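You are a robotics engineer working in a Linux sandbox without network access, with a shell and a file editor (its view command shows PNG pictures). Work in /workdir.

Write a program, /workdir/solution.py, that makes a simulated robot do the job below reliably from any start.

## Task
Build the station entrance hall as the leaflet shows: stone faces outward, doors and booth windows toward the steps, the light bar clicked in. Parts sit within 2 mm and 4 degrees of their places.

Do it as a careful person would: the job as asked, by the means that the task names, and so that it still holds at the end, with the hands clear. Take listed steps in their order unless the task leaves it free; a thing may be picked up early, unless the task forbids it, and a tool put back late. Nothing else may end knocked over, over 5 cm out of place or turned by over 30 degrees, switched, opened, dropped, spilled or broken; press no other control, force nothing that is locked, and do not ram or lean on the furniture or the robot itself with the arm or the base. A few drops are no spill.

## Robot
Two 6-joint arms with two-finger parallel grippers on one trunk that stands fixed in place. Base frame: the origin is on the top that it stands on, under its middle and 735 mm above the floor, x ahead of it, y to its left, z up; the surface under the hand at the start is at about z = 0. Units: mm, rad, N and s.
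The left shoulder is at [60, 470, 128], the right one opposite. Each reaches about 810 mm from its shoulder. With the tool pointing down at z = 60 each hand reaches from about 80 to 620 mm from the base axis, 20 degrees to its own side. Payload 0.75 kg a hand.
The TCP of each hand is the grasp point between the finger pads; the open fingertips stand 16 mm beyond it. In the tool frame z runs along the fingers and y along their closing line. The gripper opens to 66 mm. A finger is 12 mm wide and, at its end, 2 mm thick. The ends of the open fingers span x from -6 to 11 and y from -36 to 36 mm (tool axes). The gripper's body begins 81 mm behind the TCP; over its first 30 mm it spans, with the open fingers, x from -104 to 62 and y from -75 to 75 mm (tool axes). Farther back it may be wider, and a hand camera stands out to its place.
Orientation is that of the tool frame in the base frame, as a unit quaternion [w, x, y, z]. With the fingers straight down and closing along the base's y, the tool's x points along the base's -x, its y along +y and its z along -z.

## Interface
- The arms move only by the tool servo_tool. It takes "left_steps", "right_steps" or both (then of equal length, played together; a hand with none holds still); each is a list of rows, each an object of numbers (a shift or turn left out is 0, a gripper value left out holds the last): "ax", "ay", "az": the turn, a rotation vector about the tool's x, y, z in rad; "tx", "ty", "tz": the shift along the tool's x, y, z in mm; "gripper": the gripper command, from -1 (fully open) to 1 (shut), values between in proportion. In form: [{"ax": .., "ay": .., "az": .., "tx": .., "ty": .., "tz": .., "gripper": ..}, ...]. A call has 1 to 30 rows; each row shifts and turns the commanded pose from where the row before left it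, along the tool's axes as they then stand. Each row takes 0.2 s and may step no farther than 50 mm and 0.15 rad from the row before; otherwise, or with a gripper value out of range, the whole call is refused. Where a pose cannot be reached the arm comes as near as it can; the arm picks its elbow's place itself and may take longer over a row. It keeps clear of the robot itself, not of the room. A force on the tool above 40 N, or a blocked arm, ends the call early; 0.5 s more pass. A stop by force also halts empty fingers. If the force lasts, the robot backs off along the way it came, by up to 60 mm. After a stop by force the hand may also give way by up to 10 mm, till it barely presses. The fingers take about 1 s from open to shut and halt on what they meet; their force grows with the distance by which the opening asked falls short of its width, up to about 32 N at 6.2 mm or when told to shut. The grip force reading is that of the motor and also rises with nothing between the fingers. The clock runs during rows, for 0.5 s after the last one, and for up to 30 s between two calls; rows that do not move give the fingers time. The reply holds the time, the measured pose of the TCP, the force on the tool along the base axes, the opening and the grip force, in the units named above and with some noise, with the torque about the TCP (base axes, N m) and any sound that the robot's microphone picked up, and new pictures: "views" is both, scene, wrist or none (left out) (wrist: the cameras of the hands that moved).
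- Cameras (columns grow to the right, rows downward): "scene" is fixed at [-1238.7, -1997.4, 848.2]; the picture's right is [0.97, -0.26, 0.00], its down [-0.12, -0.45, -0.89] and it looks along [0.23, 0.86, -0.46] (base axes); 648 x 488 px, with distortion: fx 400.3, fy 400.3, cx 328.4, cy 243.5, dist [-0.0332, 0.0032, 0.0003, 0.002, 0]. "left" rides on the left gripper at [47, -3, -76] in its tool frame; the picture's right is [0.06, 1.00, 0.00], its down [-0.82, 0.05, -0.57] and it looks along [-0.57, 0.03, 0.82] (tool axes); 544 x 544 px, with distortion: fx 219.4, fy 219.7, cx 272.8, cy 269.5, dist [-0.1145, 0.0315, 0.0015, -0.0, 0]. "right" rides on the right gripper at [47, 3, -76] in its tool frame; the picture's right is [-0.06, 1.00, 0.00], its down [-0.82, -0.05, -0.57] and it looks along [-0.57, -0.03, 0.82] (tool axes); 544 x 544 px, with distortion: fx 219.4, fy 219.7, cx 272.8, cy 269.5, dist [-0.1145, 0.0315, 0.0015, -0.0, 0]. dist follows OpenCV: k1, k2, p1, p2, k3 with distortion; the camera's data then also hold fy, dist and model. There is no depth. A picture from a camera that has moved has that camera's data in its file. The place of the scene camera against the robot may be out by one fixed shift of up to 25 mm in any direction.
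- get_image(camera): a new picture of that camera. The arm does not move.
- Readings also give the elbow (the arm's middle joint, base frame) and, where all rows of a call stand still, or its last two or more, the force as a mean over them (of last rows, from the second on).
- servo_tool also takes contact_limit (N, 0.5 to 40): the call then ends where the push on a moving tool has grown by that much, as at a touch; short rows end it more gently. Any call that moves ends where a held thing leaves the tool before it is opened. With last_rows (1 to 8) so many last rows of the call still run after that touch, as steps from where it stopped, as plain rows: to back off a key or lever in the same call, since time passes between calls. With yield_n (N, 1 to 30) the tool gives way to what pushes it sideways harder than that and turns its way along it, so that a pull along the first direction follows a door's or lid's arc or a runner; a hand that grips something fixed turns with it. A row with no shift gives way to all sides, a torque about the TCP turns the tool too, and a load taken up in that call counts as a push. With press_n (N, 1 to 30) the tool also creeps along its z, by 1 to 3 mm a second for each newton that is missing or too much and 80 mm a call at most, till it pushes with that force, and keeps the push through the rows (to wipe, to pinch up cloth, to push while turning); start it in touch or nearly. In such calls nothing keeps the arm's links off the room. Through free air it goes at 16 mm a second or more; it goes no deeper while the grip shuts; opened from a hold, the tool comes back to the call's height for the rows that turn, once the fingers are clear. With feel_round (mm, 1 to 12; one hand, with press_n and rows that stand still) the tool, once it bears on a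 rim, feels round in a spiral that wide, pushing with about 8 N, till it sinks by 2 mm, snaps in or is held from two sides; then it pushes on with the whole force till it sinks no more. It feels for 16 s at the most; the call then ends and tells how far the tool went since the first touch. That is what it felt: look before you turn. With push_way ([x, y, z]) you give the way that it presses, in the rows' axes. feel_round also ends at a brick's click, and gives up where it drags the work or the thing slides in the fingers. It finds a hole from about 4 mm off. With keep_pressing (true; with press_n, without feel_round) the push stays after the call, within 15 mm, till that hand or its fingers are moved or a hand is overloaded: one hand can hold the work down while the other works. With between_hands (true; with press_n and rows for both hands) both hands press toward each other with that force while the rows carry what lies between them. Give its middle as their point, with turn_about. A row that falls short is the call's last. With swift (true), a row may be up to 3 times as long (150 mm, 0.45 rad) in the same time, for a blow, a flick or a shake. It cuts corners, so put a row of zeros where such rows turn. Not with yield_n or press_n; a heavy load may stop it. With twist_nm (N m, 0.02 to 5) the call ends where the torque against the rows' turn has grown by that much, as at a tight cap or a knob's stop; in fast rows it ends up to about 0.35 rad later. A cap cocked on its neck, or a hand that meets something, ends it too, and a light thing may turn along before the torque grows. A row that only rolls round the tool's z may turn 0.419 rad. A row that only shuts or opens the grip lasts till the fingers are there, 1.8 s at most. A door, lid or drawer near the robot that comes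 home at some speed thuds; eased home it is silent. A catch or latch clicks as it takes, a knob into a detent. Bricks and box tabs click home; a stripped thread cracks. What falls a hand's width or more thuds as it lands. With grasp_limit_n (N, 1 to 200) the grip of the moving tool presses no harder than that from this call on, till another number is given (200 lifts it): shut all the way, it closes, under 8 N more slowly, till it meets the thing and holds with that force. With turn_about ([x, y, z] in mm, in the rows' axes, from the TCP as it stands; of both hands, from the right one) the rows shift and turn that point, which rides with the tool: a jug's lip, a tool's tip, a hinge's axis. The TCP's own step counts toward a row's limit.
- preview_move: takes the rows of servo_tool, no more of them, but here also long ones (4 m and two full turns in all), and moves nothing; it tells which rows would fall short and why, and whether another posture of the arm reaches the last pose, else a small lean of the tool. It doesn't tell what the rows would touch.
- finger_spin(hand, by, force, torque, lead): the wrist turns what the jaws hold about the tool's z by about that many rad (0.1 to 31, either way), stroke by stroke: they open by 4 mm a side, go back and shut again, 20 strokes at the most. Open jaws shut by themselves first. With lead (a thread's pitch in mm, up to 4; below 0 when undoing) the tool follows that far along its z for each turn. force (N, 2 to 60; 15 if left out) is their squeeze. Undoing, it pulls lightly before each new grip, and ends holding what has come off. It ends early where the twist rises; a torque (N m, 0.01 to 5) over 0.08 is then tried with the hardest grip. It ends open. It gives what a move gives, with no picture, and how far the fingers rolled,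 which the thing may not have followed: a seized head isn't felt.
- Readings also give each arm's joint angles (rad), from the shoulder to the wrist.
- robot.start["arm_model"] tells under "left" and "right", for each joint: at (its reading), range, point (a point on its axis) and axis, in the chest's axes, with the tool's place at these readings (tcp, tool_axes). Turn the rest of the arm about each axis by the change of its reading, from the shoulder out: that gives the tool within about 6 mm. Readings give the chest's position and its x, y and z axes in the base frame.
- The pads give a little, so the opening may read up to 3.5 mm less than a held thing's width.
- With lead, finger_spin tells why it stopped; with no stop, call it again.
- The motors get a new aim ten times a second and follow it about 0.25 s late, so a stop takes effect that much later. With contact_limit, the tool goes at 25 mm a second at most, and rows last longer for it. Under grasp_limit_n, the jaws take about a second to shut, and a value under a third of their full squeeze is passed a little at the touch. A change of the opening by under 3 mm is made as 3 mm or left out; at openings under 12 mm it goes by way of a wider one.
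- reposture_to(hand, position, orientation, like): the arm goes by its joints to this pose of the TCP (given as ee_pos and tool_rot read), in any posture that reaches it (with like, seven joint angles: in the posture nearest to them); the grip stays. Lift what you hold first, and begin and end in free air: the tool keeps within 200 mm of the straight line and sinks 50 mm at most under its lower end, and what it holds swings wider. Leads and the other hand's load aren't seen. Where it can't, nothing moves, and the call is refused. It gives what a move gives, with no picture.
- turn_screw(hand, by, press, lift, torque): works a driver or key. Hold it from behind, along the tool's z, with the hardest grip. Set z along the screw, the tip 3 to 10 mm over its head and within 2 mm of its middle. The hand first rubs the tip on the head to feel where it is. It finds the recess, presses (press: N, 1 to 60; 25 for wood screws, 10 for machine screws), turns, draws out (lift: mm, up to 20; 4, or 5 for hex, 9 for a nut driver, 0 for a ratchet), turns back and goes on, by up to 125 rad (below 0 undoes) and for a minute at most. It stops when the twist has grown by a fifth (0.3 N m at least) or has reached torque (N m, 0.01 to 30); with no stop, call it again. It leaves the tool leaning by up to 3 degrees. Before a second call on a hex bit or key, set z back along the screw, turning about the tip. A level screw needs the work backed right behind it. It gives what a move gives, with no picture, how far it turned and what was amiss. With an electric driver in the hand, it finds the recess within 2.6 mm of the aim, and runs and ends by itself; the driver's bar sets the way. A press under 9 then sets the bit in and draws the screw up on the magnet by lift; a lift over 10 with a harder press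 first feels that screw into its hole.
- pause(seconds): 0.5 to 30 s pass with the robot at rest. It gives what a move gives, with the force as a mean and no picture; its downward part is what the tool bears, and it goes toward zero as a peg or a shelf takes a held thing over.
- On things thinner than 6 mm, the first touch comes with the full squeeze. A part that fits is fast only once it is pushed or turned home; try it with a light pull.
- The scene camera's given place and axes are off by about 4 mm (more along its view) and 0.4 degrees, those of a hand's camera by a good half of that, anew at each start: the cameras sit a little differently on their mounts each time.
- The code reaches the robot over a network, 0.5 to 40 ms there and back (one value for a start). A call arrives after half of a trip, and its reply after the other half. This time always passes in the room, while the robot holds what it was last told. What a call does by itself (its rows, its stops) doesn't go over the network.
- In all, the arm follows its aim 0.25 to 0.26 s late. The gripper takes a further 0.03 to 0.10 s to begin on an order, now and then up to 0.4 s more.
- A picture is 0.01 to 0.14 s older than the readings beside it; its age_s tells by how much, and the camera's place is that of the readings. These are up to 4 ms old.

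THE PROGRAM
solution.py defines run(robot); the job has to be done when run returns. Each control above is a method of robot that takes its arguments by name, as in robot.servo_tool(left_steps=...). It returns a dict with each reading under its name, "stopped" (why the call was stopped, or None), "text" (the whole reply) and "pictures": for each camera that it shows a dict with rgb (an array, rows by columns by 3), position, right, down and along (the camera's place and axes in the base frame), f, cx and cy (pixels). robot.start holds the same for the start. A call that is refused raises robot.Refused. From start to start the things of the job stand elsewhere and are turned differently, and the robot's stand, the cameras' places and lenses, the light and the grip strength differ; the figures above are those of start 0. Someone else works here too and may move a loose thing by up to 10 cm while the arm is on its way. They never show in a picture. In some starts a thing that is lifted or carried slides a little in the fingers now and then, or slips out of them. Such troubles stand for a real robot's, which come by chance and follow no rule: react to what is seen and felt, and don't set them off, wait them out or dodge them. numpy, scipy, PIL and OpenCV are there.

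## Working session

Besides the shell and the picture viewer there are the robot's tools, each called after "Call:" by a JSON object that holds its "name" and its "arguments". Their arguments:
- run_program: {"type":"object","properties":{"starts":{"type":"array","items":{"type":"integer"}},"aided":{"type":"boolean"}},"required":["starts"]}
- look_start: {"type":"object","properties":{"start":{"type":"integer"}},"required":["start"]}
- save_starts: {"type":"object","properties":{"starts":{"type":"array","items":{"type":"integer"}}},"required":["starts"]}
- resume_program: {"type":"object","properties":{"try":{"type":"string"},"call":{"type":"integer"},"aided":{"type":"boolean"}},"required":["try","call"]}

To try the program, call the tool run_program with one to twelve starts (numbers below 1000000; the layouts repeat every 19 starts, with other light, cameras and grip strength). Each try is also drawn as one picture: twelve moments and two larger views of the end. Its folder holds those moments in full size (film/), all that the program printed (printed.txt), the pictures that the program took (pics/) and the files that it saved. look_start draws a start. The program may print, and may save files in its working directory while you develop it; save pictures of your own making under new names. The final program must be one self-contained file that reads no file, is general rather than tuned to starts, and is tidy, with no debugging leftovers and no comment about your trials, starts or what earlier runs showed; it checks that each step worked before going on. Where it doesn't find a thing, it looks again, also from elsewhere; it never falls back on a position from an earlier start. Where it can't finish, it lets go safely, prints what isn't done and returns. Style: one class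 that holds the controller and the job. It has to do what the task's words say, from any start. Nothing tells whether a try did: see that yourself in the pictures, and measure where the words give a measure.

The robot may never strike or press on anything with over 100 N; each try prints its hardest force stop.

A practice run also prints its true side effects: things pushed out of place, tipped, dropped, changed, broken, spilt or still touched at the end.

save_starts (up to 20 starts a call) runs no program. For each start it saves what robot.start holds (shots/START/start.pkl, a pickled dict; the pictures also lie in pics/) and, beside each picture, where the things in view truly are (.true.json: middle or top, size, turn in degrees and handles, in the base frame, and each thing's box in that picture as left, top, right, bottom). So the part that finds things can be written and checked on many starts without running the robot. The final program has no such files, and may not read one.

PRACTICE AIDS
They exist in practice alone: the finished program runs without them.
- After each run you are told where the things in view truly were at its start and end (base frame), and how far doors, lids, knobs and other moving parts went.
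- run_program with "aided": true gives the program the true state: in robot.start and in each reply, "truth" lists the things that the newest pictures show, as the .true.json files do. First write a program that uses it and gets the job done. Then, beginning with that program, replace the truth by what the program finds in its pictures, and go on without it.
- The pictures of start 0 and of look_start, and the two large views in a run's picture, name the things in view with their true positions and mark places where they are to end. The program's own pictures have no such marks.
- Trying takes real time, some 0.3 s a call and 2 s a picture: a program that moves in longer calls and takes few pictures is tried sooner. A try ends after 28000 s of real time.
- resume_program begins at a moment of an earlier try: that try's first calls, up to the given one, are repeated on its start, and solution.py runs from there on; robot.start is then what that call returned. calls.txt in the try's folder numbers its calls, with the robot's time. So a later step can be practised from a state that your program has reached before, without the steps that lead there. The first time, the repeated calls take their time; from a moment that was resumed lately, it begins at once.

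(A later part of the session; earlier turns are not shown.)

```bash
cd /workdir && ls && ls src dev tmp | head -150 && wc -l src/* solution.py
```

```text
__pycache__
dev
pics
runs
shots
solution.py
src
start0
tmp
dev:
__pycache__
build.py
data.py
ex.py
geo.py
harness.py
kin.py
lab.py
parts.py
shapes.py
sub.py
survey_probe.py

src:
a_geometry.py
b_shapes.py
c_parts.py
c_steps.py
d_vision.py
d_vision2.py
e_control.py
f_plan.py
g_find.py
h_survey.py
i_handle.py
j_job.py

tmp:
F.npy
L1.pkl
a.txt
all.py
b.txt
ba.py
ba2.py
ba_004_start6.pkl
ba_005_start0.pkl
bench.py
bfit.py
bias.py
bl.py
body.pkl
body.py
body2.py
body3.py
cal.py
cal2.py
calls.py
cams.py
cfit.py
colours.npy
cs.py
cu.py
d.txt
d3.txt
d8.txt
dA.txt
dB.txt
dC.txt
dall.sh
det.py
dist.py
e.py
end.py
faces.py
fing.py
fitall.pkl
fitall.py
gt.py
gv.py
hand.py
ids.py
ins.py
jt.py
kin0.py
kp.py
lay
lg.py
lg.sh
lib.py
loc6.py
loc_006_start10.pkl
loc_006_start18.pkl
m.png
m1.png
m2.png
mf2.py
mfit.py
mont.py
odd.py
off.py
or1.py
or2.py
ortho.py
ov.py
ovl.py
p1.py
pA.txt
pB.txt
p_bar.pkl
p_bar.png
p_booth.pkl
p_booth.png
p_column.pkl
p_column.png
p_dome.pkl
p_dome.png
p_door.pkl
p_door.png
p_frame.pkl
p_frame.png
p_roof.pkl
p_roof.png
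p_side.pkl
p_side.png
p_turret.pkl
p_turret.png
p_window.pkl
p_window.png
pfit.py
pk.sh
pl.py
pl1.txt
pl2.py
pl2.txt
plan.py
ps.txt
r.sh
rel.py
replay.py
rp_035_start59.pkl
rp_035_start67.pkl
seq.py
show.py
slide.py
src_a
src_b
src_c10
src_c11
src_c12
src_c9
st.sh
sum.py
t.py
t1.py
t2.py
t3.py
t4.py
t5.py
   153 src/a_geometry.py
   142 src/b_shapes.py
   127 src/c_parts.py
    97 src/c_steps.py
   142 src/d_vision.py
   168 src/d_vision2.py
   211 src/e_control.py
   106 src/f_plan.py
   148 src/g_find.py
   135 src/h_survey.py
   356 src/i_handle.py
   141 src/j_job.py
  1876 solution.py
  3802 total
```

```bash
cd /workdir && cat dev/harness.py && cat dev/build.py && cat dev/sub.py
```

```text
"""logging, overlays, truth comparison and checkpoints around src/*"""
import glob,pickle,sys,time,os,io,traceback,resource
os.environ.setdefault('OMP_NUM_THREADS','1'); os.environ.setdefault('OPENBLAS_NUM_THREADS','1')
SRC=os.environ.get('SRC','/workdir/src')
_code=''.join(open(f).read() for f in sorted(glob.glob(SRC+'/[a-y]_*.py')))
_name='/workdir/tmp/all.py'
if os.path.basename(os.getcwd()).count('_start'):
    _name=os.path.abspath('all.py')
open(_name,'w').write(_code)
exec(compile(_code,_name,'exec'))
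cv2.setNumThreads(1)
np.set_printoptions(precision=2,suppress=True,linewidth=170)
def d6(x): return np.r_[x[:3],np.degrees(x[3:])].round(2)
def s6(x): return '[%.1f %.1f %.1f | %.1f %.1f %.1f]'%tuple(d6(x))
def overlay(view,lines,s=3,pad=25,box=None):
    L=[l for l in lines if l.view is view or l.view.image is view.image]
    U=[project(view.lens,carry(inverse(l.view.T)@l.thing.T,l.points)) for l in L]
    if box is None:
        A=np.vstack(U) if U else np.array([[0,0],[544,544]]); box=np.clip(np.r_[A.min(0)-pad,A.max(0)+pad],0,544)
    x0,y0,x1,y1=[int(v) for v in box]
    if x1-x0<8 or y1-y0<8: x0,y0,x1,y1,s=0,0,544,544,1
    s=max(1,min(s,800//max(x1-x0,y1-y0)))
    im=cv2.resize(np.ascontiguousarray(view.image[y0:y1,x0:x1,::-1]).astype(np.uint8),None,fx=s,fy=s,interpolation=cv2.INTER_CUBIC)
    for l,u in zip(L,U):
        for p,w in zip(((u-[x0,y0]+.5)*s-.5).round().astype(int),l.weight):
            cv2.circle(im,(int(p[0]),int(p[1])),1 if s>2 else 0,(0,255,0) if w>.4 else (0,0,255),-1)
    return np.ascontiguousarray(im[::-1,::-1])
NAMES={'bench':'double bench','booth':'ticket booth','side wall':'short side wall','roof':'gabled roof','turret':'clock turret'}
def _shapes():
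    out={}
    for k,v in list(globals().items()):
        if k.isupper():
            if isinstance(v,Record) and hasattr(v,'planes'): out[k]=v
            elif isinstance(v,list):
                for i,w in enumerate(v):
                    if isinstance(w,Record): out['%s.%d'%(k,i)]=w
    return out
SHAPES=_shapes(); IDS={}
for k,v in SHAPES.items(): IDS.setdefault(id(v),k)
class Pk(pickle.Pickler):
    def persistent_id(s,o): return IDS.get(id(o)) if isinstance(o,Record) else None
class Upk(pickle.Unpickler):
    def persistent_load(s,k): return SHAPES[k]
def save(o,f):
    with open(f,'wb') as h: Pk(h).dump(o)
def restore(f): return Upk(open(f,'rb')).load()
def note(r): return ' / '.join(x for x in r['text'].split('\n') if not x.startswith(('left_','right_','clock','chest','truth','right joints','left joints','left:','right:')))[:300]
LIMITS=dict(wall=600,troubles=3)
class Proxy:
    def __init__(s,robot,n=0): s.robot=robot; s.n=n; s.start=robot.start; s.Refused=robot.Refused; s.t0=time.time(); s.log=[]; s.clock=robot.start.get('clock',0); s.last=[]
    def __getattr__(s,k):
        f=getattr(s.robot,k)
        def call(**kw):
            s.n+=1
            if time.time()-s.t0>LIMITS['wall']: raise KeyboardInterrupt('wall limit')
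            if time.process_time()>LIMITS.get('cpu',1e9): raise KeyboardInterrupt('cpu limit')
            try: r=f(**kw)
            except s.robot.Refused as e: print('  REFUSED',k,str(e)[:200]); raise
            s.clock=r.get('clock',s.clock)
            if r.get('truth'): s.last=r['truth']
            s.log.append((s.n,k,{a:(b if not a.endswith('steps') else len(b)) for a,b in kw.items()},{a:b for a,b in r.items() if a!='pictures'}))
            if k=='servo_tool':
                t=note(r)
                if r['stopped'] or 'heard' in t or 'click' in t or 'thud' in t or 'sound' in t or 'out of reach' in t: print('   #%d STOP/NOTE'%s.n,r['stopped'],'|',t)
            return r
        return call
_fit=fit; LAST=[]
def fit(views,things,others):
    lines=_fit(views,things,others); LAST[:]=[views,things,lines]; return lines
class Dev(Builder):
    verbose=1
    def __init__(s,robot,resume=None):
        os.makedirs('o',exist_ok=True); s.t0=time.time(); s.verbose=1
        if resume:
            s.robot=Proxy(robot,resume[1]); s.reply=robot.start; vars(s).update(restore('/workdir/runs/%s/ck_%d.pkl'%resume))
            for t in s.things: t.racked=getattr(t,'racked',t.shape.high[2]>90 and not t.done)
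        else: super().__init__(Proxy(robot))
    def say(s,*a): print('#%d %.0fs c%.0f'%(s.robot.n,s.robot.clock,time.process_time()),*a)
    def checkpoint(s):
        st={k:v for k,v in vars(s).items() if k not in('robot','reply','views','t0','verbose')}; st['views']=[]
        save(st,'ck_%d.pkl'%s.robot.n)
    def true_plate(s):
        n=int(os.getcwd().split('start')[-1])%19
        return upright(352,-200-100*(n in(13,14,15)),21,-90*DEG)
    def versus(s,thing):
        T=s.true_plate()@inverse(s.plate.T)@thing.T; form=thing.shape; c=carry(T,form.middle)
        C=[t for t in s.robot.last if t['name']==NAMES.get(form.name,form.name)]; tilt=np.degrees(np.arccos(np.clip(T[2,2],-1,1)))
        at='at (%.1f %.1f %.1f) yaw %.1f tilt %.1f'%(*c,heading(T)/DEG,tilt)
        if not C: return at
        t=min(C,key=lambda t:np.linalg.norm(t['centre']-c)); m=360/form.turns if form is not DOME else 1e-3; dy=(heading(T)/DEG-t['yaw']+m/2)%m-m/2
        bad=np.linalg.norm(c-t['centre'])>4 or (abs(dy)>6 and t['tilt']<40) or abs(tilt-t['tilt'])>8
        return at+' truth %s %.0f %d'%(np.array(t['centre']),t['yaw'],t['tilt'])+' BAD'*bool(bad)
    def pics(s,tag,thing):
        views,things,lines=LAST
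        for v in views:
            u=project(v.lens,carry(inverse(v.T)@thing.T,thing.shape.box)); b=np.clip(np.r_[u.min(0)-40,u.max(0)+40],0,544)
            cv2.imwrite('o/%04d_%s_%s.jpg'%(s.robot.n,tag,v.arm.name[0]),overlay(v,lines,3,box=b),[1,90])
    def dump(s,tag,thing,views):
        os.makedirs('g',exist_ok=True); W=s.plate.T@inverse(s.true_plate()); c=carry(inverse(W)@thing.T,thing.shape.middle)
        C=[t for t in s.robot.last if t['name']==NAMES.get(thing.shape.name,thing.shape.name)]; t=min(C,key=lambda t:np.linalg.norm(t['centre']-c)) if C else None
        save(dict(name=thing.shape.name,T=thing.T,W=W,truth=t,held=thing is s.right.held,goal=getattr(s,'goal',None),others=[body(b.shape,b.T) for b in s.scenery+s.things if b is not thing],
             views=[Record(T=v.T,lens=v.lens,screens=v.screens,hand=v.arm.name,jpg=cv2.imencode('.jpg',v.image.astype(np.uint8),[1,97,cv2.IMWRITE_JPEG_SAMPLING_FACTOR,cv2.IMWRITE_JPEG_SAMPLING_FACTOR_444])[1]) for v in views]),'g/%04d_%s_%s.pkl'%(s.robot.n,tag,thing.shape.name.replace(' ','')))
    def set_up(s):
        super().set_up(); s.say('set up; missing',[f.name for f in s.missing()])
        for t in s.things: print('    %-13s merit %.2f share %.2f'%(t.shape.name,t.merit,t.share),s.versus(t))
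        sd=np.sqrt(np.diag(s.doubt))
        for a in s.arms: print('   ',a.name,'joints',np.degrees(s.errors[a.slot][:6]),'base',s6(s.errors[a.slot][12:18]),'eye',s6(s.errors[a.slot][18:]),'sd',s6(sd[a.slot][18:]))
    def register(s,v):
        n=len(s.fixes); super().register(v)
        if s.verbose>2: s.say('register',v.arm.name,len(s.fixes)>n,'share %.2f n %d'%(v.share,v.count),s6(offset(v.T,v.prior)))
    def persist(s,tries,task,*args):
        n=getattr(task,'__name__','')
        if n=='install': s.checkpoint(); s.say('=== step',[t is s.pending()[0] for t in STEPS].index(True),s.pending()[0].form.name)
        elif n=='straighten': s.checkpoint(); s.say('=== step 98 final')
        elif n=='make_way' and args[0] is FRAME: s.say('=== step 99 way')
        def counted(*a):
            try: return task(*a)
            except Trouble:
                LIMITS['seen']=LIMITS.get('seen',0)+1
                if LIMITS['seen']>LIMITS.get('total',99): traceback.print_exc(limit=0,file=sys.stdout); raise KeyboardInterrupt('too many setbacks')
                raise
        return super().persist(min(tries,LIMITS['troubles']),counted,*args)
    def straighten(s,bound):
        s.final=1; r=super().straighten(LIMITS.pop('bound',bound)); s.final=0; s.say('straight',r); return r
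    def verify(s,thing): s.say('VERIFY',thing.shape.name,'share %.2f n %d'%(thing.share,thing.count)); return super().verify(thing)
    def inspect(s,thing):
        f=super().inspect(thing); s.say('inspect',thing.shape.name,'NONE' if f is None else 'merit %.2f share %.2f front %.1f '%(f.merit,f.share,f.front)+s.versus(f)); return f
    def refine(s,views,thing,info):
        T=thing.T; super().refine(views,thing,info)
        if getattr(s,'taking',0): s.say('  refine share %.2f n %d'%(thing.share,thing.count),s6(offset(thing.T,T))); s.pics('take',thing); s.dump('take',thing,views)
    def grasp(s,arm,thing,grip):
        G=thing.T@inverse(grip.hold); s.say('take',arm.name,thing.shape.name,'point',grip.point,'axis',grip.axis,'cost %.1f'%grip.cost,'tool z',G[:3,2],'x',G[:3,0]); s.taking=1
        try: ok=super().grasp(arm,thing,grip)
        finally: s.taking=0
        s.say('  taken' if ok else '  no way','opening %.1f'%arm.opening, s6(offset(arm.hold,grip.hold)) if ok else ''); return ok
    def sights(s,views,learn=True):
        P=[v.T for v in views]; V=super().sights(views,learn); s.cams=' '.join('%.1f/%.2f'%(np.linalg.norm(v.T[:3,3]-p[:3,3]),v.share) for v,p in zip(V,P))
        low=sorted((t.share,t.count,t.shape.name[:6]) for t in s.things if t.done and t.count>15)
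        if low: s.cams+=' low %.2f/%d/%s'%low[0]
        if getattr(s,'final',0) and not s.right.held:
            s.dump('final',s.things[-1],V)
            for t in s.things:
                if t.done and t.place[2,3]>50: s.say('   ',t.shape.name,'share %.2f n %d'%(t.share,t.count),s6(offset(t.T,t.place)))
        return V
    def gauge(s,thing,views,close,wide):
        T=thing.T; V=super().gauge(thing,views,close,wide); tries,q=s.trials; del s.trials; best=[t for t in tries if t.views is V][0]
        s.say('  gauge n %d'%best.count,' '.join('%s%.2f/%.1f(%.1f)'%('*'*(t is best),t.share,g,np.abs(carry(t.T,thing.shape.box)-carry(T,thing.shape.box)).max()) for t,g in zip(tries,q)),'change',s6(offset(thing.T,T)),'cams',s.cams)
        print('          ',s.versus(thing),*(['goal',s6(offset(thing.T,s.goal))] if getattr(s,'goal',None) is not None else []))
        LAST[:]=[V,[best],best.lines]; thing.shape is BOOTH and print('    front vote %.1f'%marks(V,thing)[0]); s.pics('gauge',thing); s.dump('gauge',thing,views); return V
    def seat(s,step,base,place):
        s.goal=place; s.checkpoint()
        try: return super().seat(step,base,place)
        finally: s.goal=None
    def bring(s,arm,T,step=10,**o):
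        r=super().bring(arm,T,step,**o)
        if getattr(s,'goal',None) is not None: s.say('  bring to %.1f ->'%(T[2,3]-s.goal[2,3]),s6(offset(arm.held.T,s.goal)),'F',arm.force)
        return r
    def press(s,arm,forces):
        n=len(s.robot.log); T=s.tool(arm); r=super().press(arm,forces); P=[np.array(x[3]['right_ee_pos'])-s.robot.log[n-1][3]['right_ee_pos'] for x in s.robot.log[n:]]
        s.say('  press',r,' '.join('(%.1f %.1f %.1f)F%.0f'%(*p,x[3]['right_contact_force'][2]) for p,x in zip(P,s.robot.log[n:]))); return r
    def watch(s,T):
        r=super().watch(T); s.say('  watch from',(s.blank(s.left,s.left.q).T[:3,3]-T[:3,3]).round(),len(r)); return r
    def set_down(s,arm,T):
        s.say('set down at',T[:3,3].round(),'up',T[2,:3].round(1)); return super().set_down(arm,T)
def main(robot,job,cls=None,resume=None):
    out=sys.stdout; sys.stdout=open('log.txt','w',buffering=1); b=None
    try:
        b=(cls or Dev)(robot,resume); job(b)
    except BaseException: traceback.print_exc(file=sys.stdout); print(traceback.format_exc().strip().split('\n')[-1][:150],file=out)
    finally:
        if b is not None:
            b.say('END wall %.0f rss %d MB'%(time.time()-b.t0,resource.getrusage(0).ru_maxrss/1024)); pickle.dump(b.robot.log,open('calls.pkl','wb'))
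        sys.stdout=out
"""src/* -> solution.py"""
import glob,re
s=''.join(open(f).read() for f in sorted(glob.glob('/workdir/src/[a-y]_*.py')))
def cut(a,b=''):
    global s
    assert s.count(a)==1,(a,s.count(a)); s=s.replace(a,b)
cut('class Trouble(Exception):\n    """A step did not work."""\n\n\n')
cut('        self.trials = tries, gains / (areas.mean() + 1)\n')
cut('trial.lines = fit(','fit(')
cut('if item.info is not None else None\n    return lines\n','if item.info is not None else None\n')
s=s.replace('Trouble','RuntimeError')
s=re.sub(r'\n+(?=    # ---- )','\n\n',s)
s=re.sub(r'(?m)^(    .*)\n+(?=# )',r'\1\n\n\n',s)
s=re.sub(r'\n{4,}','\n\n\n',s)
open('/workdir/solution.py','w').write(s)
def sub(path, old, new, count=1):
    path='/workdir/'+path; s=open(path).read()
    assert old in s, (path, old)
    open(path,'w').write(s.replace(old,new,count))
```

```bash
cd /workdir && cat src/a_geometry.py src/b_shapes.py src/c_parts.py
```

```text
"""Builds the model station entrance hall with two soft arms and their hand cameras.

The parts are known by their shapes and are found by fitting these shapes to the
pictures. The base plate anchors the frame in which the arms are calibrated.
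"""
from itertools import islice, product
from types import SimpleNamespace as Record

import cv2
import numpy as np
from scipy.spatial import ConvexHull
from scipy.spatial.transform import Rotation

# ------------------------------------------------------------------ geometry

DEG = np.pi / 180
X, Y, Z = np.eye(3)


def frame(p=(0, 0, 0), R=np.eye(3)):
    T = np.eye(4)
    T[:3, :3], T[:3, 3] = R, p
    return T


def inverse(T):
    return frame(-T[:3, 3] @ T[:3, :3], T[:3, :3].T)


def carry(T, points):
    return np.asarray(points) @ T[:3, :3].T + T[:3, 3]


def skew(v):
    return np.array([[0, -v[2], v[1]], [v[2], 0, -v[0]], [-v[1], v[0], 0]])


def spin(v):
    """The rotation matrix of a rotation vector."""
    angle = np.sqrt(np.dot(v, v)) + 1e-12
    K = skew(v) / angle
    return np.eye(3) + np.sin(angle) * K + (1 - np.cos(angle)) * K @ K


def nudge(T, x):
    """T shifted by x[:3] and turned about its own origin by x[3:], in world axes."""
    return frame(T[:3, 3] + x[:3], spin(x[3:]) @ T[:3, :3])


def offset(A, B):
    """The nudge that takes B to A."""
    return np.r_[A[:3, 3] - B[:3, 3], Rotation.from_matrix(A[:3, :3] @ B[:3, :3].T).as_rotvec()]


def lever(centre, T):
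    """The matrix that turns a nudge about the centre into a nudge of T."""
    return np.block([[np.eye(3), -skew(T[:3, 3] - centre)], [np.zeros((3, 3)), np.eye(3)]])


def shifted(T, v):
    return frame(T[:3, 3] + v, T[:3, :3])


def upright(x, y, z, yaw=0):
    return frame((x, y, z), spin(Z * yaw))


HALF_TURN = upright(0, 0, 0, np.pi)


def heading(T):
    return np.arctan2(T[1, 0], T[0, 0])


def nearness(points, places):
    """Each point's distance from the nearest of the places, as seen from above."""
    gaps = np.asarray(points)[..., None, :2] - np.reshape(places, (-1, 3))[:, :2]
    return np.linalg.norm(gaps, axis=-1).min(-1, initial=np.inf)


def tightness(mm, degrees):
    """The information matrix of a pose that is known to within these spreads."""
    return np.diag(np.r_[np.ones(3) / mm, np.ones(3) / degrees / DEG] ** 2)


def downward(yaw, pitch=0):
    """A tool that points down, its camera on the side opposite to yaw, leaning toward yaw."""
    return spin(Z * yaw) @ spin(-Y * pitch) @ np.diag([-1.0, 1, -1])


# ---------------------------------------------------------------- kinematics

HANDS = ('right', 'left')
SHOULDER = {'left': np.array([60, 470, 128.0]), 'right': np.array([60, -470, 128.0])}
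JOINT_SIGNS = {'left': np.array([-1, 1, 1, -1, 1, -1]), 'right': np.ones(6)}
UPPER_ARM, FOREARM, HAND = np.array([59.75, 0, 300.03]), 300.0, 199.73
# Poses are chosen within the easy range of the joints; a move that is under way may use the full one.
EASY_RANGE = np.array([(-2.6, -1.2, 0.36, -2.9, 0.2, -3.0), (2.6, 1.2, 2.9, 2.9, 2.15, 3.0)])
FULL_RANGE = np.array([(-3.0, -1.7, 0.27, -3.04, 0.05, -3.04), (3.0, 1.215, 3.05, 3.04, 2.19, 3.04)])
LINK_WEIGHTS = (7.8, 8.8, 8.8)
FRICTION_MIDDLE = np.array([0, -0.35, 0.25, 0, 0, 0]) * DEG
FRICTION_BAND = np.array([0.28, 0.65, 0.5, 0.25, 0.25, 0.3]) * DEG


def chain(hand, q):
    """The tool's pose, and a point on and the direction of each joint's axis."""
    R1 = spin(Z * q[0])
    R2 = R1 @ spin(Y * q[1])
    R3 = R2 @ spin(Y * q[2])
    R4 = R3 @ spin(Z * q[3])
    R6 = R4 @ spin(Y * q[4]) @ spin(Z * q[5])
    shoulder = SHOULDER[hand]
    elbow = shoulder + R2 @ UPPER_ARM
    wrist = elbow + R3[:, 2] * FOREARM
    return (frame(wrist + R6[:, 2] * HAND, R6),
            np.array([shoulder, shoulder, elbow, wrist, wrist, wrist]),
            np.array([Z, R1[:, 1], R1[:, 1], R3[:, 2], R4[:, 1], R6[:, 2]]))


def jacobian(points, axes, at):
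    return np.vstack([np.cross(axes, at - points).T, axes.T])


def joints_of(hand, T):
    """The elbow-up joint angles of a tool pose, or None beyond the arm's length."""
    w = T[:3, 3] - HAND * T[:3, 2] - SHOULDER[hand]
    upper, crook = np.linalg.norm(UPPER_ARM), np.arctan2(UPPER_ARM[0], UPPER_ARM[2])
    c = (w @ w - upper ** 2 - FOREARM ** 2) / (2 * upper * FOREARM)
    if abs(c) > 1:
        return None
    bend = np.arccos(c)
    q1 = np.arctan2(w[1], w[0])
    q2 = (np.arctan2(np.hypot(w[0], w[1]), w[2]) - crook
          - np.arctan2(FOREARM * np.sin(bend), upper + FOREARM * c))
    M = (spin(Z * q1) @ spin(Y * (q2 + bend + crook))).T @ T[:3, :3]
    return np.array([q1, q2, bend + crook, np.arctan2(M[1, 2], M[0, 2]),
                     np.arccos(np.clip(M[2, 2], -1, 1)), np.arctan2(M[2, 1], -M[2, 0])])


def inward(hand, T):
    """The level direction from a pose to the arm's shoulder."""
    way = (SHOULDER[hand] - T[:3, 3]) * (1, 1, 0)
    return way / np.linalg.norm(way)


def gravity_torques(hand, q):
    T, points, axes = chain(hand, q)
    centres = ((points[1] + points[2]) / 2, (points[2] + points[3]) / 2, points[3] + T[:3, 2] * 100)
    levers = np.cross(Z, axes)
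    return sum(weight / 1000 * ((points - centre) * levers).sum(1) * (np.arange(6) <= last)
                for weight, centre, last in zip(LINK_WEIGHTS, centres, (1, 2, 5)))


# -------------------------------------------------------------------- shapes

(ANY, HIDDEN, MAT, TABLE, PLY, PAVING, PIT, STONE, WHITE, CREAM, SAND, SLATE, BROWN, GREEN, TEAL,
 GLASS, DIAL, ORANGE, DARK, RED, ICE, AMBER) = range(22)
COLOURS = np.array([
    (0, 0, 0), (0, 0, 0), (70, 100, 90), (183, 176, 144), (165, 150, 112), (166, 175, 172),
    (90, 96, 96), (175, 184, 166), (192, 202, 190), (222, 228, 204), (218, 220, 166),
    (98, 112, 116), (105, 76, 58), (85, 132, 96), (85, 150, 136), (48, 58, 60), (239, 239, 228),
    (185, 150, 108), (58, 63, 67), (120, 52, 30), (215, 230, 233), (222, 182, 76)], float)


def box(xs, ys, zs, stuff):
    return np.array(list(product(xs, ys, zs)), float), stuff


def block(w, d, z0, z1, stuff, x=0, y=0):
    return box((x - w / 2, x + w / 2), (y - d / 2, y + d / 2), (z0, z1), stuff)


def lathe(rings, stuff, n=16):
    a = (np.arange(n) + 0.5) * 2 * np.pi / n
    return np.vstack([np.c_[r * np.cos(a), r * np.sin(a), np.full(n, z)] for r, z in rings]), stuff


def slab(w, d, z0, z1, stuff, holes):
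    """A plate with holes (w, d, x, y), cut into boxes."""
    ys = sorted({-d / 2, d / 2} | {y + s * hd / 2 for _, hd, _, y in holes for s in (-1, 1)})
    boxes = []
    for y0, y1 in zip(ys, ys[1:]):
        cuts = [x + s * hw / 2 for hw, hd, x, y in holes for s in (-1, 1)
                if abs((y0 + y1) / 2 - y) < hd / 2]
        xs = [-w / 2] + sorted(cuts) + [w / 2]
        boxes += [box(span, (y0, y1), (z0, z1), stuff) for span in zip(xs[::2], xs[1::2])]
    return boxes


def shape(solids, step=2.5, berth=1):
    """A union of convex solids, with points along its open edges; it needs berth times the usual clearance."""
    planes, starts, stuffs, rows = [], [], [], []
    for corners, stuff in solids:
        hull = ConvexHull(corners)
        faces, face_of = np.unique(hull.equations.round(5), axis=0, return_inverse=True)
        starts.append(len(planes))
        planes += list(faces)
        stuffs += [stuff] * len(faces)
        for i, k in product(range(len(face_of)), range(3)):
            j = hull.neighbors[i, k]
            if i < j and face_of[i] != face_of[j]:
                a, b = corners[np.delete(hull.simplices[i], k)]
                length = np.linalg.norm(b - a)
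                n = max(1, int(length / step))
                rows += [np.r_[a + t * (b - a), (b - a) / n, faces[face_of[i], :3],
                               faces[face_of[j], :3]] for t in (np.arange(n) + 0.5) / n]
    corners = np.vstack([c for c, _ in solids])
    s = Record(planes=np.array(planes, np.float32), starts=np.array(starts), stuffs=np.array(stuffs),
               owner=np.repeat(np.arange(len(starts)), np.diff(np.r_[starts, len(planes)])),
               corners=corners, low=corners.min(0), high=corners.max(0), berth=berth)
    s.middle = (s.low + s.high) / 2
    p, along, n1, n2 = np.split(np.array(rows), 4, 1)
    free = (gap(s, p + 0.15 * (n1 - 0.6 * n2)) > 0) | (gap(s, p + 0.15 * (n2 - 0.6 * n1)) > 0)
    s.points, s.along, s.n1, s.n2 = p[free], along[free], n1[free], n2[free]
    s.box = box(*zip(s.low, s.high), ANY)[0]
    return s


def skin(s, step):
    """Points on a grid over the shape's surface, with their normals, stuffs and areas."""
    rows = []
    for axis, sign in product(range(3), (-1, 1)):
        counts = np.ceil((s.high - s.low) / step).astype(int)
        counts[axis] = 1
        cell = (s.high - s.low) / counts
        aims = s.low + (np.indices(counts).reshape(3, -1).T + 0.5) * cell
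        origin = s.middle + np.eye(3)[axis] * sign * 20000
        rays = (aims - origin) / np.linalg.norm(aims - origin, axis=1, keepdims=True)
        reach, who, stuff, normal = cast([body(s, np.eye(4))], origin, rays)
        k = (who == 0) & (np.abs(normal).argmax(1) == axis)
        area = np.prod(cell) / cell[axis] / np.abs(normal[k, axis])
        rows.append(np.c_[origin + rays[k] * reach[k, None], normal[k], stuff[k], area])
    rows = np.vstack(rows)
    return Record(points=rows[:, :3], normals=rows[:, 3:6], stuffs=rows[:, 6].astype(int), areas=rows[:, 7])


def probes_of(s, step):
    """Points on the shape's faces and edges, about step apart, to test it against others."""
    points = np.vstack([s.corners, s.points, skin(s, step).points])
    return points[np.unique((points / step * 1.3).round(), axis=0, return_index=True)[1]]


def gap(s, points):
    """A lower bound of each point's distance from the shape; below 0 inside it."""
    heights = points.astype(np.float32) @ s.planes[:, :3].T + s.planes[:, 3]
    return np.maximum.reduceat(heights, s.starts, 1).min(1)


def clearance(clouds, obstacles, cap=30.0):
    """For each cloud of points its least gap from the obstacles, up to cap."""
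    least, low, high = np.full(len(clouds), cap), clouds.min(1), clouds.max(1)
    for thing in obstacles:
        s, corners = thing.shape, carry(thing.T, thing.shape.box)
        rows = np.flatnonzero(np.maximum(corners.min(0) - high, low - corners.max(0)).max(1) < least * s.berth)
        local = carry(inverse(thing.T), clouds[rows])
        r, k = np.nonzero(np.maximum(s.low - local, local - s.high).max(2) < least[rows, None] * s.berth)
        np.minimum.at(least, rows[r], gap(s, local[r, k]) / s.berth)
    return least


def cast(bodies, origin, rays):
    """For each unit ray the distance, index, stuff and normal of the body that it meets."""
    n = len(rays)
    reach, who, stuff, normal = np.full(n, np.inf), np.full(n, -1), np.zeros(n, int), np.zeros((n, 3))
    for i, body in enumerate(bodies):
        s, R = body.shape, body.T[:3, :3]
        o, d = (origin - body.T[:3, 3]) @ R, rays @ R + 1e-9
        a, b = (s.low - o) / d, (s.high - o) / d
        near, far = np.minimum(a, b).max(1), np.maximum(a, b).min(1)
        hits = np.flatnonzero((near <= far) & (far > 0) & (near < reach))
        batch = 1000000 // len(s.planes)
        for k in (hits[j:j + batch] for j in range(0, len(hits), batch)):
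            slope = d[k].astype(np.float32) @ s.planes[:, :3].T + 1e-12
            t = -(s.planes[:, :3] @ o + s.planes[:, 3]).astype(np.float32) / slope
            enter = np.where(slope < 0, t, -np.inf)
            inward = np.maximum.reduceat(enter, s.starts, 1)
            outward = np.minimum.reduceat(np.where(slope > 0, t, np.inf), s.starts, 1)
            inward[(inward > outward) | (inward <= 0)] = np.inf
            face = np.where(s.owner == inward.argmin(1)[:, None], enter, -np.inf).argmax(1)
            nearer = inward.min(1) < reach[k]
            k, face = k[nearer], face[nearer]
            reach[k], who[k], stuff[k] = inward.min(1)[nearer], i, s.stuffs[face]
            normal[k] = s.planes[face, :3] @ R.T
    return reach, who, stuff, normal


def shade(stuff, normal, light):
    return COLOURS[stuff] * (light[0] + (light[1] - light[0]) * np.clip(normal[:, 2], -0.4, 1))[:, None]


def body(form, T, info=None, **more):
    """A shape in the world; with info, a fit may move it about the pose that it has now."""
    return Record(shape=form, T=T, prior=T, info=info, **more)


# ------------------------------------------------------------ kit and hands
# A part's frame: origin in the middle of its foot, x along it, front toward -y.

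MAT_TOP, PLATE_TOP, SOCKET_DEPTH, PLAY = 9.0, 21.0, 5.0, 0.4
COLUMN_XS = [(k - 2.5) * 32.12 for k in range(6)]
BAYS = np.array([-61.1, -32.1, 0, 32.1, 61.1])
SOCKETS = ([(174, 14, 0, 50.1), (174, 14, 0, -14.2), (30, 18, 0, 30)]
           + [(12, 46, s * 80.3, 18) for s in (-1, 1)] + [(36, 14, s * 44.1, 18) for s in (-1, 1)]
           + [(16, 16, x, -48.3) for x in COLUMN_XS])


def prism(outline, ys, stuff):
    return np.array([(x, y, z) for y in ys for x, z in outline], float), stuff


def taper(sections, stuff):
    return np.array([(x, y, z) for z, xs, ys in sections for x in xs for y in ys], float), stuff


def foot(w, d, height, stuff):
    """A block whose lower edges are bevelled."""
    return taper([(z, (cut - w / 2, w / 2 - cut), (cut - d / 2, d / 2 - cut))
                  for z, cut in ((0, 1), (1, 0), (height, 0))], stuff)


def turned(solid, R):
    return solid[0] @ R.T, solid[1]


def wall(length, depth, doors=0):
    """A wall on a plinth, with two rows of windows and a cornice in front; the long ones end in piers."""
    solids = [foot(length, depth, 8.8, PAVING), block(length, 6, 8.8, 100, STONE),
              block(length, 1, 96, 100, STONE, y=-3)]
    for x in BAYS[np.abs(BAYS) < length / 2]:
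        solids += [block(16.2, 6.2, 48.3, 84.1, GLASS, x),
                   block(16.2, 6.2, *((9.8, 36.9, RED) if abs(x) < doors else (17.4, 36.8, GLASS)), x)]
    for x in (-79.8, 79.8) * (length > 100):
        solids += [block(13.6, 13.3, 8.8, 96, STONE, x), block(14.4, 14.2, 96, 100, STONE, x)]
    return solids


def gable(eave, ridge, ys, stuff):
    return prism(((-88.7, 5), (88.7, 5), (-88.7, eave), (88.7, eave), (0, ridge)), ys, stuff)


def dials(radius, proud, stuff):
    ring = [(radius * np.cos(a), 21.2 + radius * np.sin(a)) for a in np.arange(12) * np.pi / 6]
    dial = prism(ring, (-12 - proud, 12 + proud), stuff)
    return [dial, turned(dial, spin(Z * np.pi / 2))]


def part(name, solids, turns=1):
    """A shape that can be searched for. It looks the same in so many turns about its z."""
    s = shape(solids)
    size = s.high - s.low
    s.name, s.turns = name, turns
    s.skin = skin(s, np.sqrt(size @ np.roll(size, 1) / 130))
    s.probes = probes_of(s, 6)
    return s


PLATE = part('base plate', slab(189, 127, -SOCKET_DEPTH, 0, PAVING,
                                [(w + 2 * PLAY, d + 2 * PLAY, x, y) for w, d, x, y in SOCKETS])
             + [block(189, 127, MAT_TOP - PLATE_TOP, -SOCKET_DEPTH, PIT)])
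COLUMN = part('column', [foot(16, 16, 8.3, SAND), lathe([(7.3, 8.3), (7.3, 10.3)], SAND, 12),
                         lathe([(6.5, 10.3), (6.2, 50), (5.5, 93.3)], SAND),
                         lathe([(5.5, 93.3), (6.8, 96.8)], SAND, 8), block(14.5, 14.5, 96.8, 100, SAND),
                         lathe([(2.2, 100), (2.2, 103), (1, 106)], SAND, 8)], 4)
WINDOW_WALL = part('window wall', wall(174, 14))
DOOR_WALL = part('door wall', wall(174, 14, 40))
SIDE_WALL = part('side wall', wall(46, 12))
FRAME = part('ceiling frame', slab(187, 125, 17.3, 22, WHITE, [(179.6, 117.3, 0, 0)])
             + slab(182, 119.8, 0, 17.3, WHITE, [(148.2, 50, 0, 19), (148.2, 16.2, 0, -30.1)])
             + [block(14, d, 2.4, top, WHITE, x, 19 + y) for x in (-67.2, 67.2)
                for d, top, y in ((15, 6.6, 0), (2.5, 11.3, -8.7), (2.5, 11.3, 8.7))])
ROOF = part('roof', [block(179.3, 117.1, 0, 6, STONE), gable(6.1, 30.4, (-56.5, 56.5), SLATE),
                     gable(7.2, 30.8, (-58.3, -56.5), STONE), gable(7.2, 30.8, (56.5, 58.3), STONE),
                     block(32, 32, 20, 38.3, STONE)] + slab(32, 32, 38.3, 43.8, STONE, [(25, 25, 0, 0)]), 2)
TURRET = part('turret', [foot(24.2, 24.2, 33.3, STONE), block(28.2, 28.2, 33.3, 36.4, WHITE),
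                         lathe([(4.2, 36.4), (4.2, 42), (3.2, 43)], STONE, 8)]
              + dials(9.4, 0.3, DARK) + dials(7.8, 0.5, DIAL), 4)
DOME = part('dome', [lathe([(12, 0), (12, 10), (11.1, 14.6), (8.5, 18.5), (4.6, 21.1), (2, 21.9)], TEAL),
                     lathe([(2, 21.9), (0.3, 30)], TEAL, 6), lathe([(4.5, -0.1), (4.5, 1)], DARK, 8)], 8)
BOOTH = part('booth', [block(30, 18, 0, 33.5, GREEN), block(32, 20, 33.5, 36, WHITE)]
             + [block(10.2, 1, 17, 30.9, SAND, x=s * 7.1, y=-8.7) for s in (-1, 1)])
BENCH = part('bench', [block(36, 14, 0, 5.6, STONE), block(34.4, 13.5, 5.6, 10.3, BROWN), block(34.4, 2.9, 10.3, 17, BROWN)]
             + [block(1.3, 13.8, 5.6, 12.7, BROWN, x=k * 16.8) for k in (-1, 0, 1)], 2)
BAR = part('light bar', [block(147, 13.2, 0, 7.4, WHITE), block(147, 13.2, 7.4, 7.9, ICE)]
           + [block(4.1, 4.1, 7.4, 8.1, AMBER, x=(k - 3.5) * 17.12) for k in range(8)], 2)
BAR.skin.points[BAR.skin.stuffs == ICE, 1] *= 0.6  # its top is sampled between the copper tracks

# The work board in the plate's frame: mat, steps and battens, racks, and the leaflet that leans behind.
RACKS = ([(174, 14, -235, y) for y in (53, -2)] + [(46, 12, x, -57) for x in (-285, -185)]
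         + [(16, 16, -135 - 40 * k, -117) for k in range(6)])
MAT_BOARD = shape([block(760, 520, -PLATE_TOP, -13, PLY, y=98), block(752, 512, -13, -12, MAT, y=98)], 20)
BOARD = [MAT_BOARD,
         shape([taper([(-12, (-72, 72), (-81, -63.5)), (-2, (-72, 72), (-66, -63.5))], PAVING)]
               + [block(114, 8, -12.5, -8, ORANGE, y=y) for y in (-86, 68)]
               + [block(8, 73, -12.5, -8, ORANGE, x, -9) for x in (-99, 99)], 20),
         shape([block(w + 10, d + 10, -12.5, -8, ORANGE, x, y) for w, d, x, y in RACKS], 20),
         shape([taper([(-12, (-212, 212), (160, 310)), (252, (-212, 212), (306, 310))], ANY)], 20)]
ROOM = ([shape([box((-60, 900), (-1200, 1200), (-20, 0), TABLE)], 500),
         shape([lathe([(54, 0), (54, 40), (40, 90)], ANY), lathe([(32, 90), (32, 900)], ANY, 8)], 50)]
        + [shape([(lathe(rings, DARK, 8)[0] + (*SHOULDER[hand][:2], 0), DARK) for rings in (
            [(111, 0), (111, 20)], [(76, 20), (76, 75)], [(60, 75), (60, 170)])], 50, 2) for hand in HANDS])
MAT_EVERYWHERE = shape([box((0, 900), (-1200, 1200), (0, 1), MAT)], 500)
UNSEEN = shape([box((40, 560), (-750, 900), (0, 125), ANY)], 500)

FINGERS = [shape([taper([(z, xs, np.multiply(ys, side)) for z, xs, ys in (
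    (16.5, (-3.5, 8.5), (0, 2.5)), (-10, (-12, 16), (0, 11)), (-40, (-23, 26), (3, 28)),
    (-80, (-28, 30), (5, 31)))], HIDDEN)], 4) for side in (-1, 1)]
PALM = shape([box((-28, 28), (-75, 75), (-115, -72), HIDDEN),
              box((-112, -28), (-22, 22), (-138, -91), HIDDEN),
              box((28, 66), (-24, 24), (-115, -68), HIDDEN),
              box((-35, 35), (-35, 35), (-225, -115), HIDDEN)], 8)
LOWER_ARM = shape([box((-35, 35), (-35, 35), (-FOREARM - 30, 25), HIDDEN)], 15)
for limb, spacing in ((FINGERS[0], 5), (FINGERS[1], 5), (PALM, 11), (LOWER_ARM, 25)):
    limb.probes = probes_of(limb, spacing)


def hand_bodies(T, opening):
    return [body(PALM, T)] + [body(finger, T @ frame(Y * side * opening / 2))
                              for finger, side in zip(FINGERS, (-1, 1))]


def cloud(bodies):
    return np.vstack([carry(b.T, b.shape.probes) for b in bodies])
```

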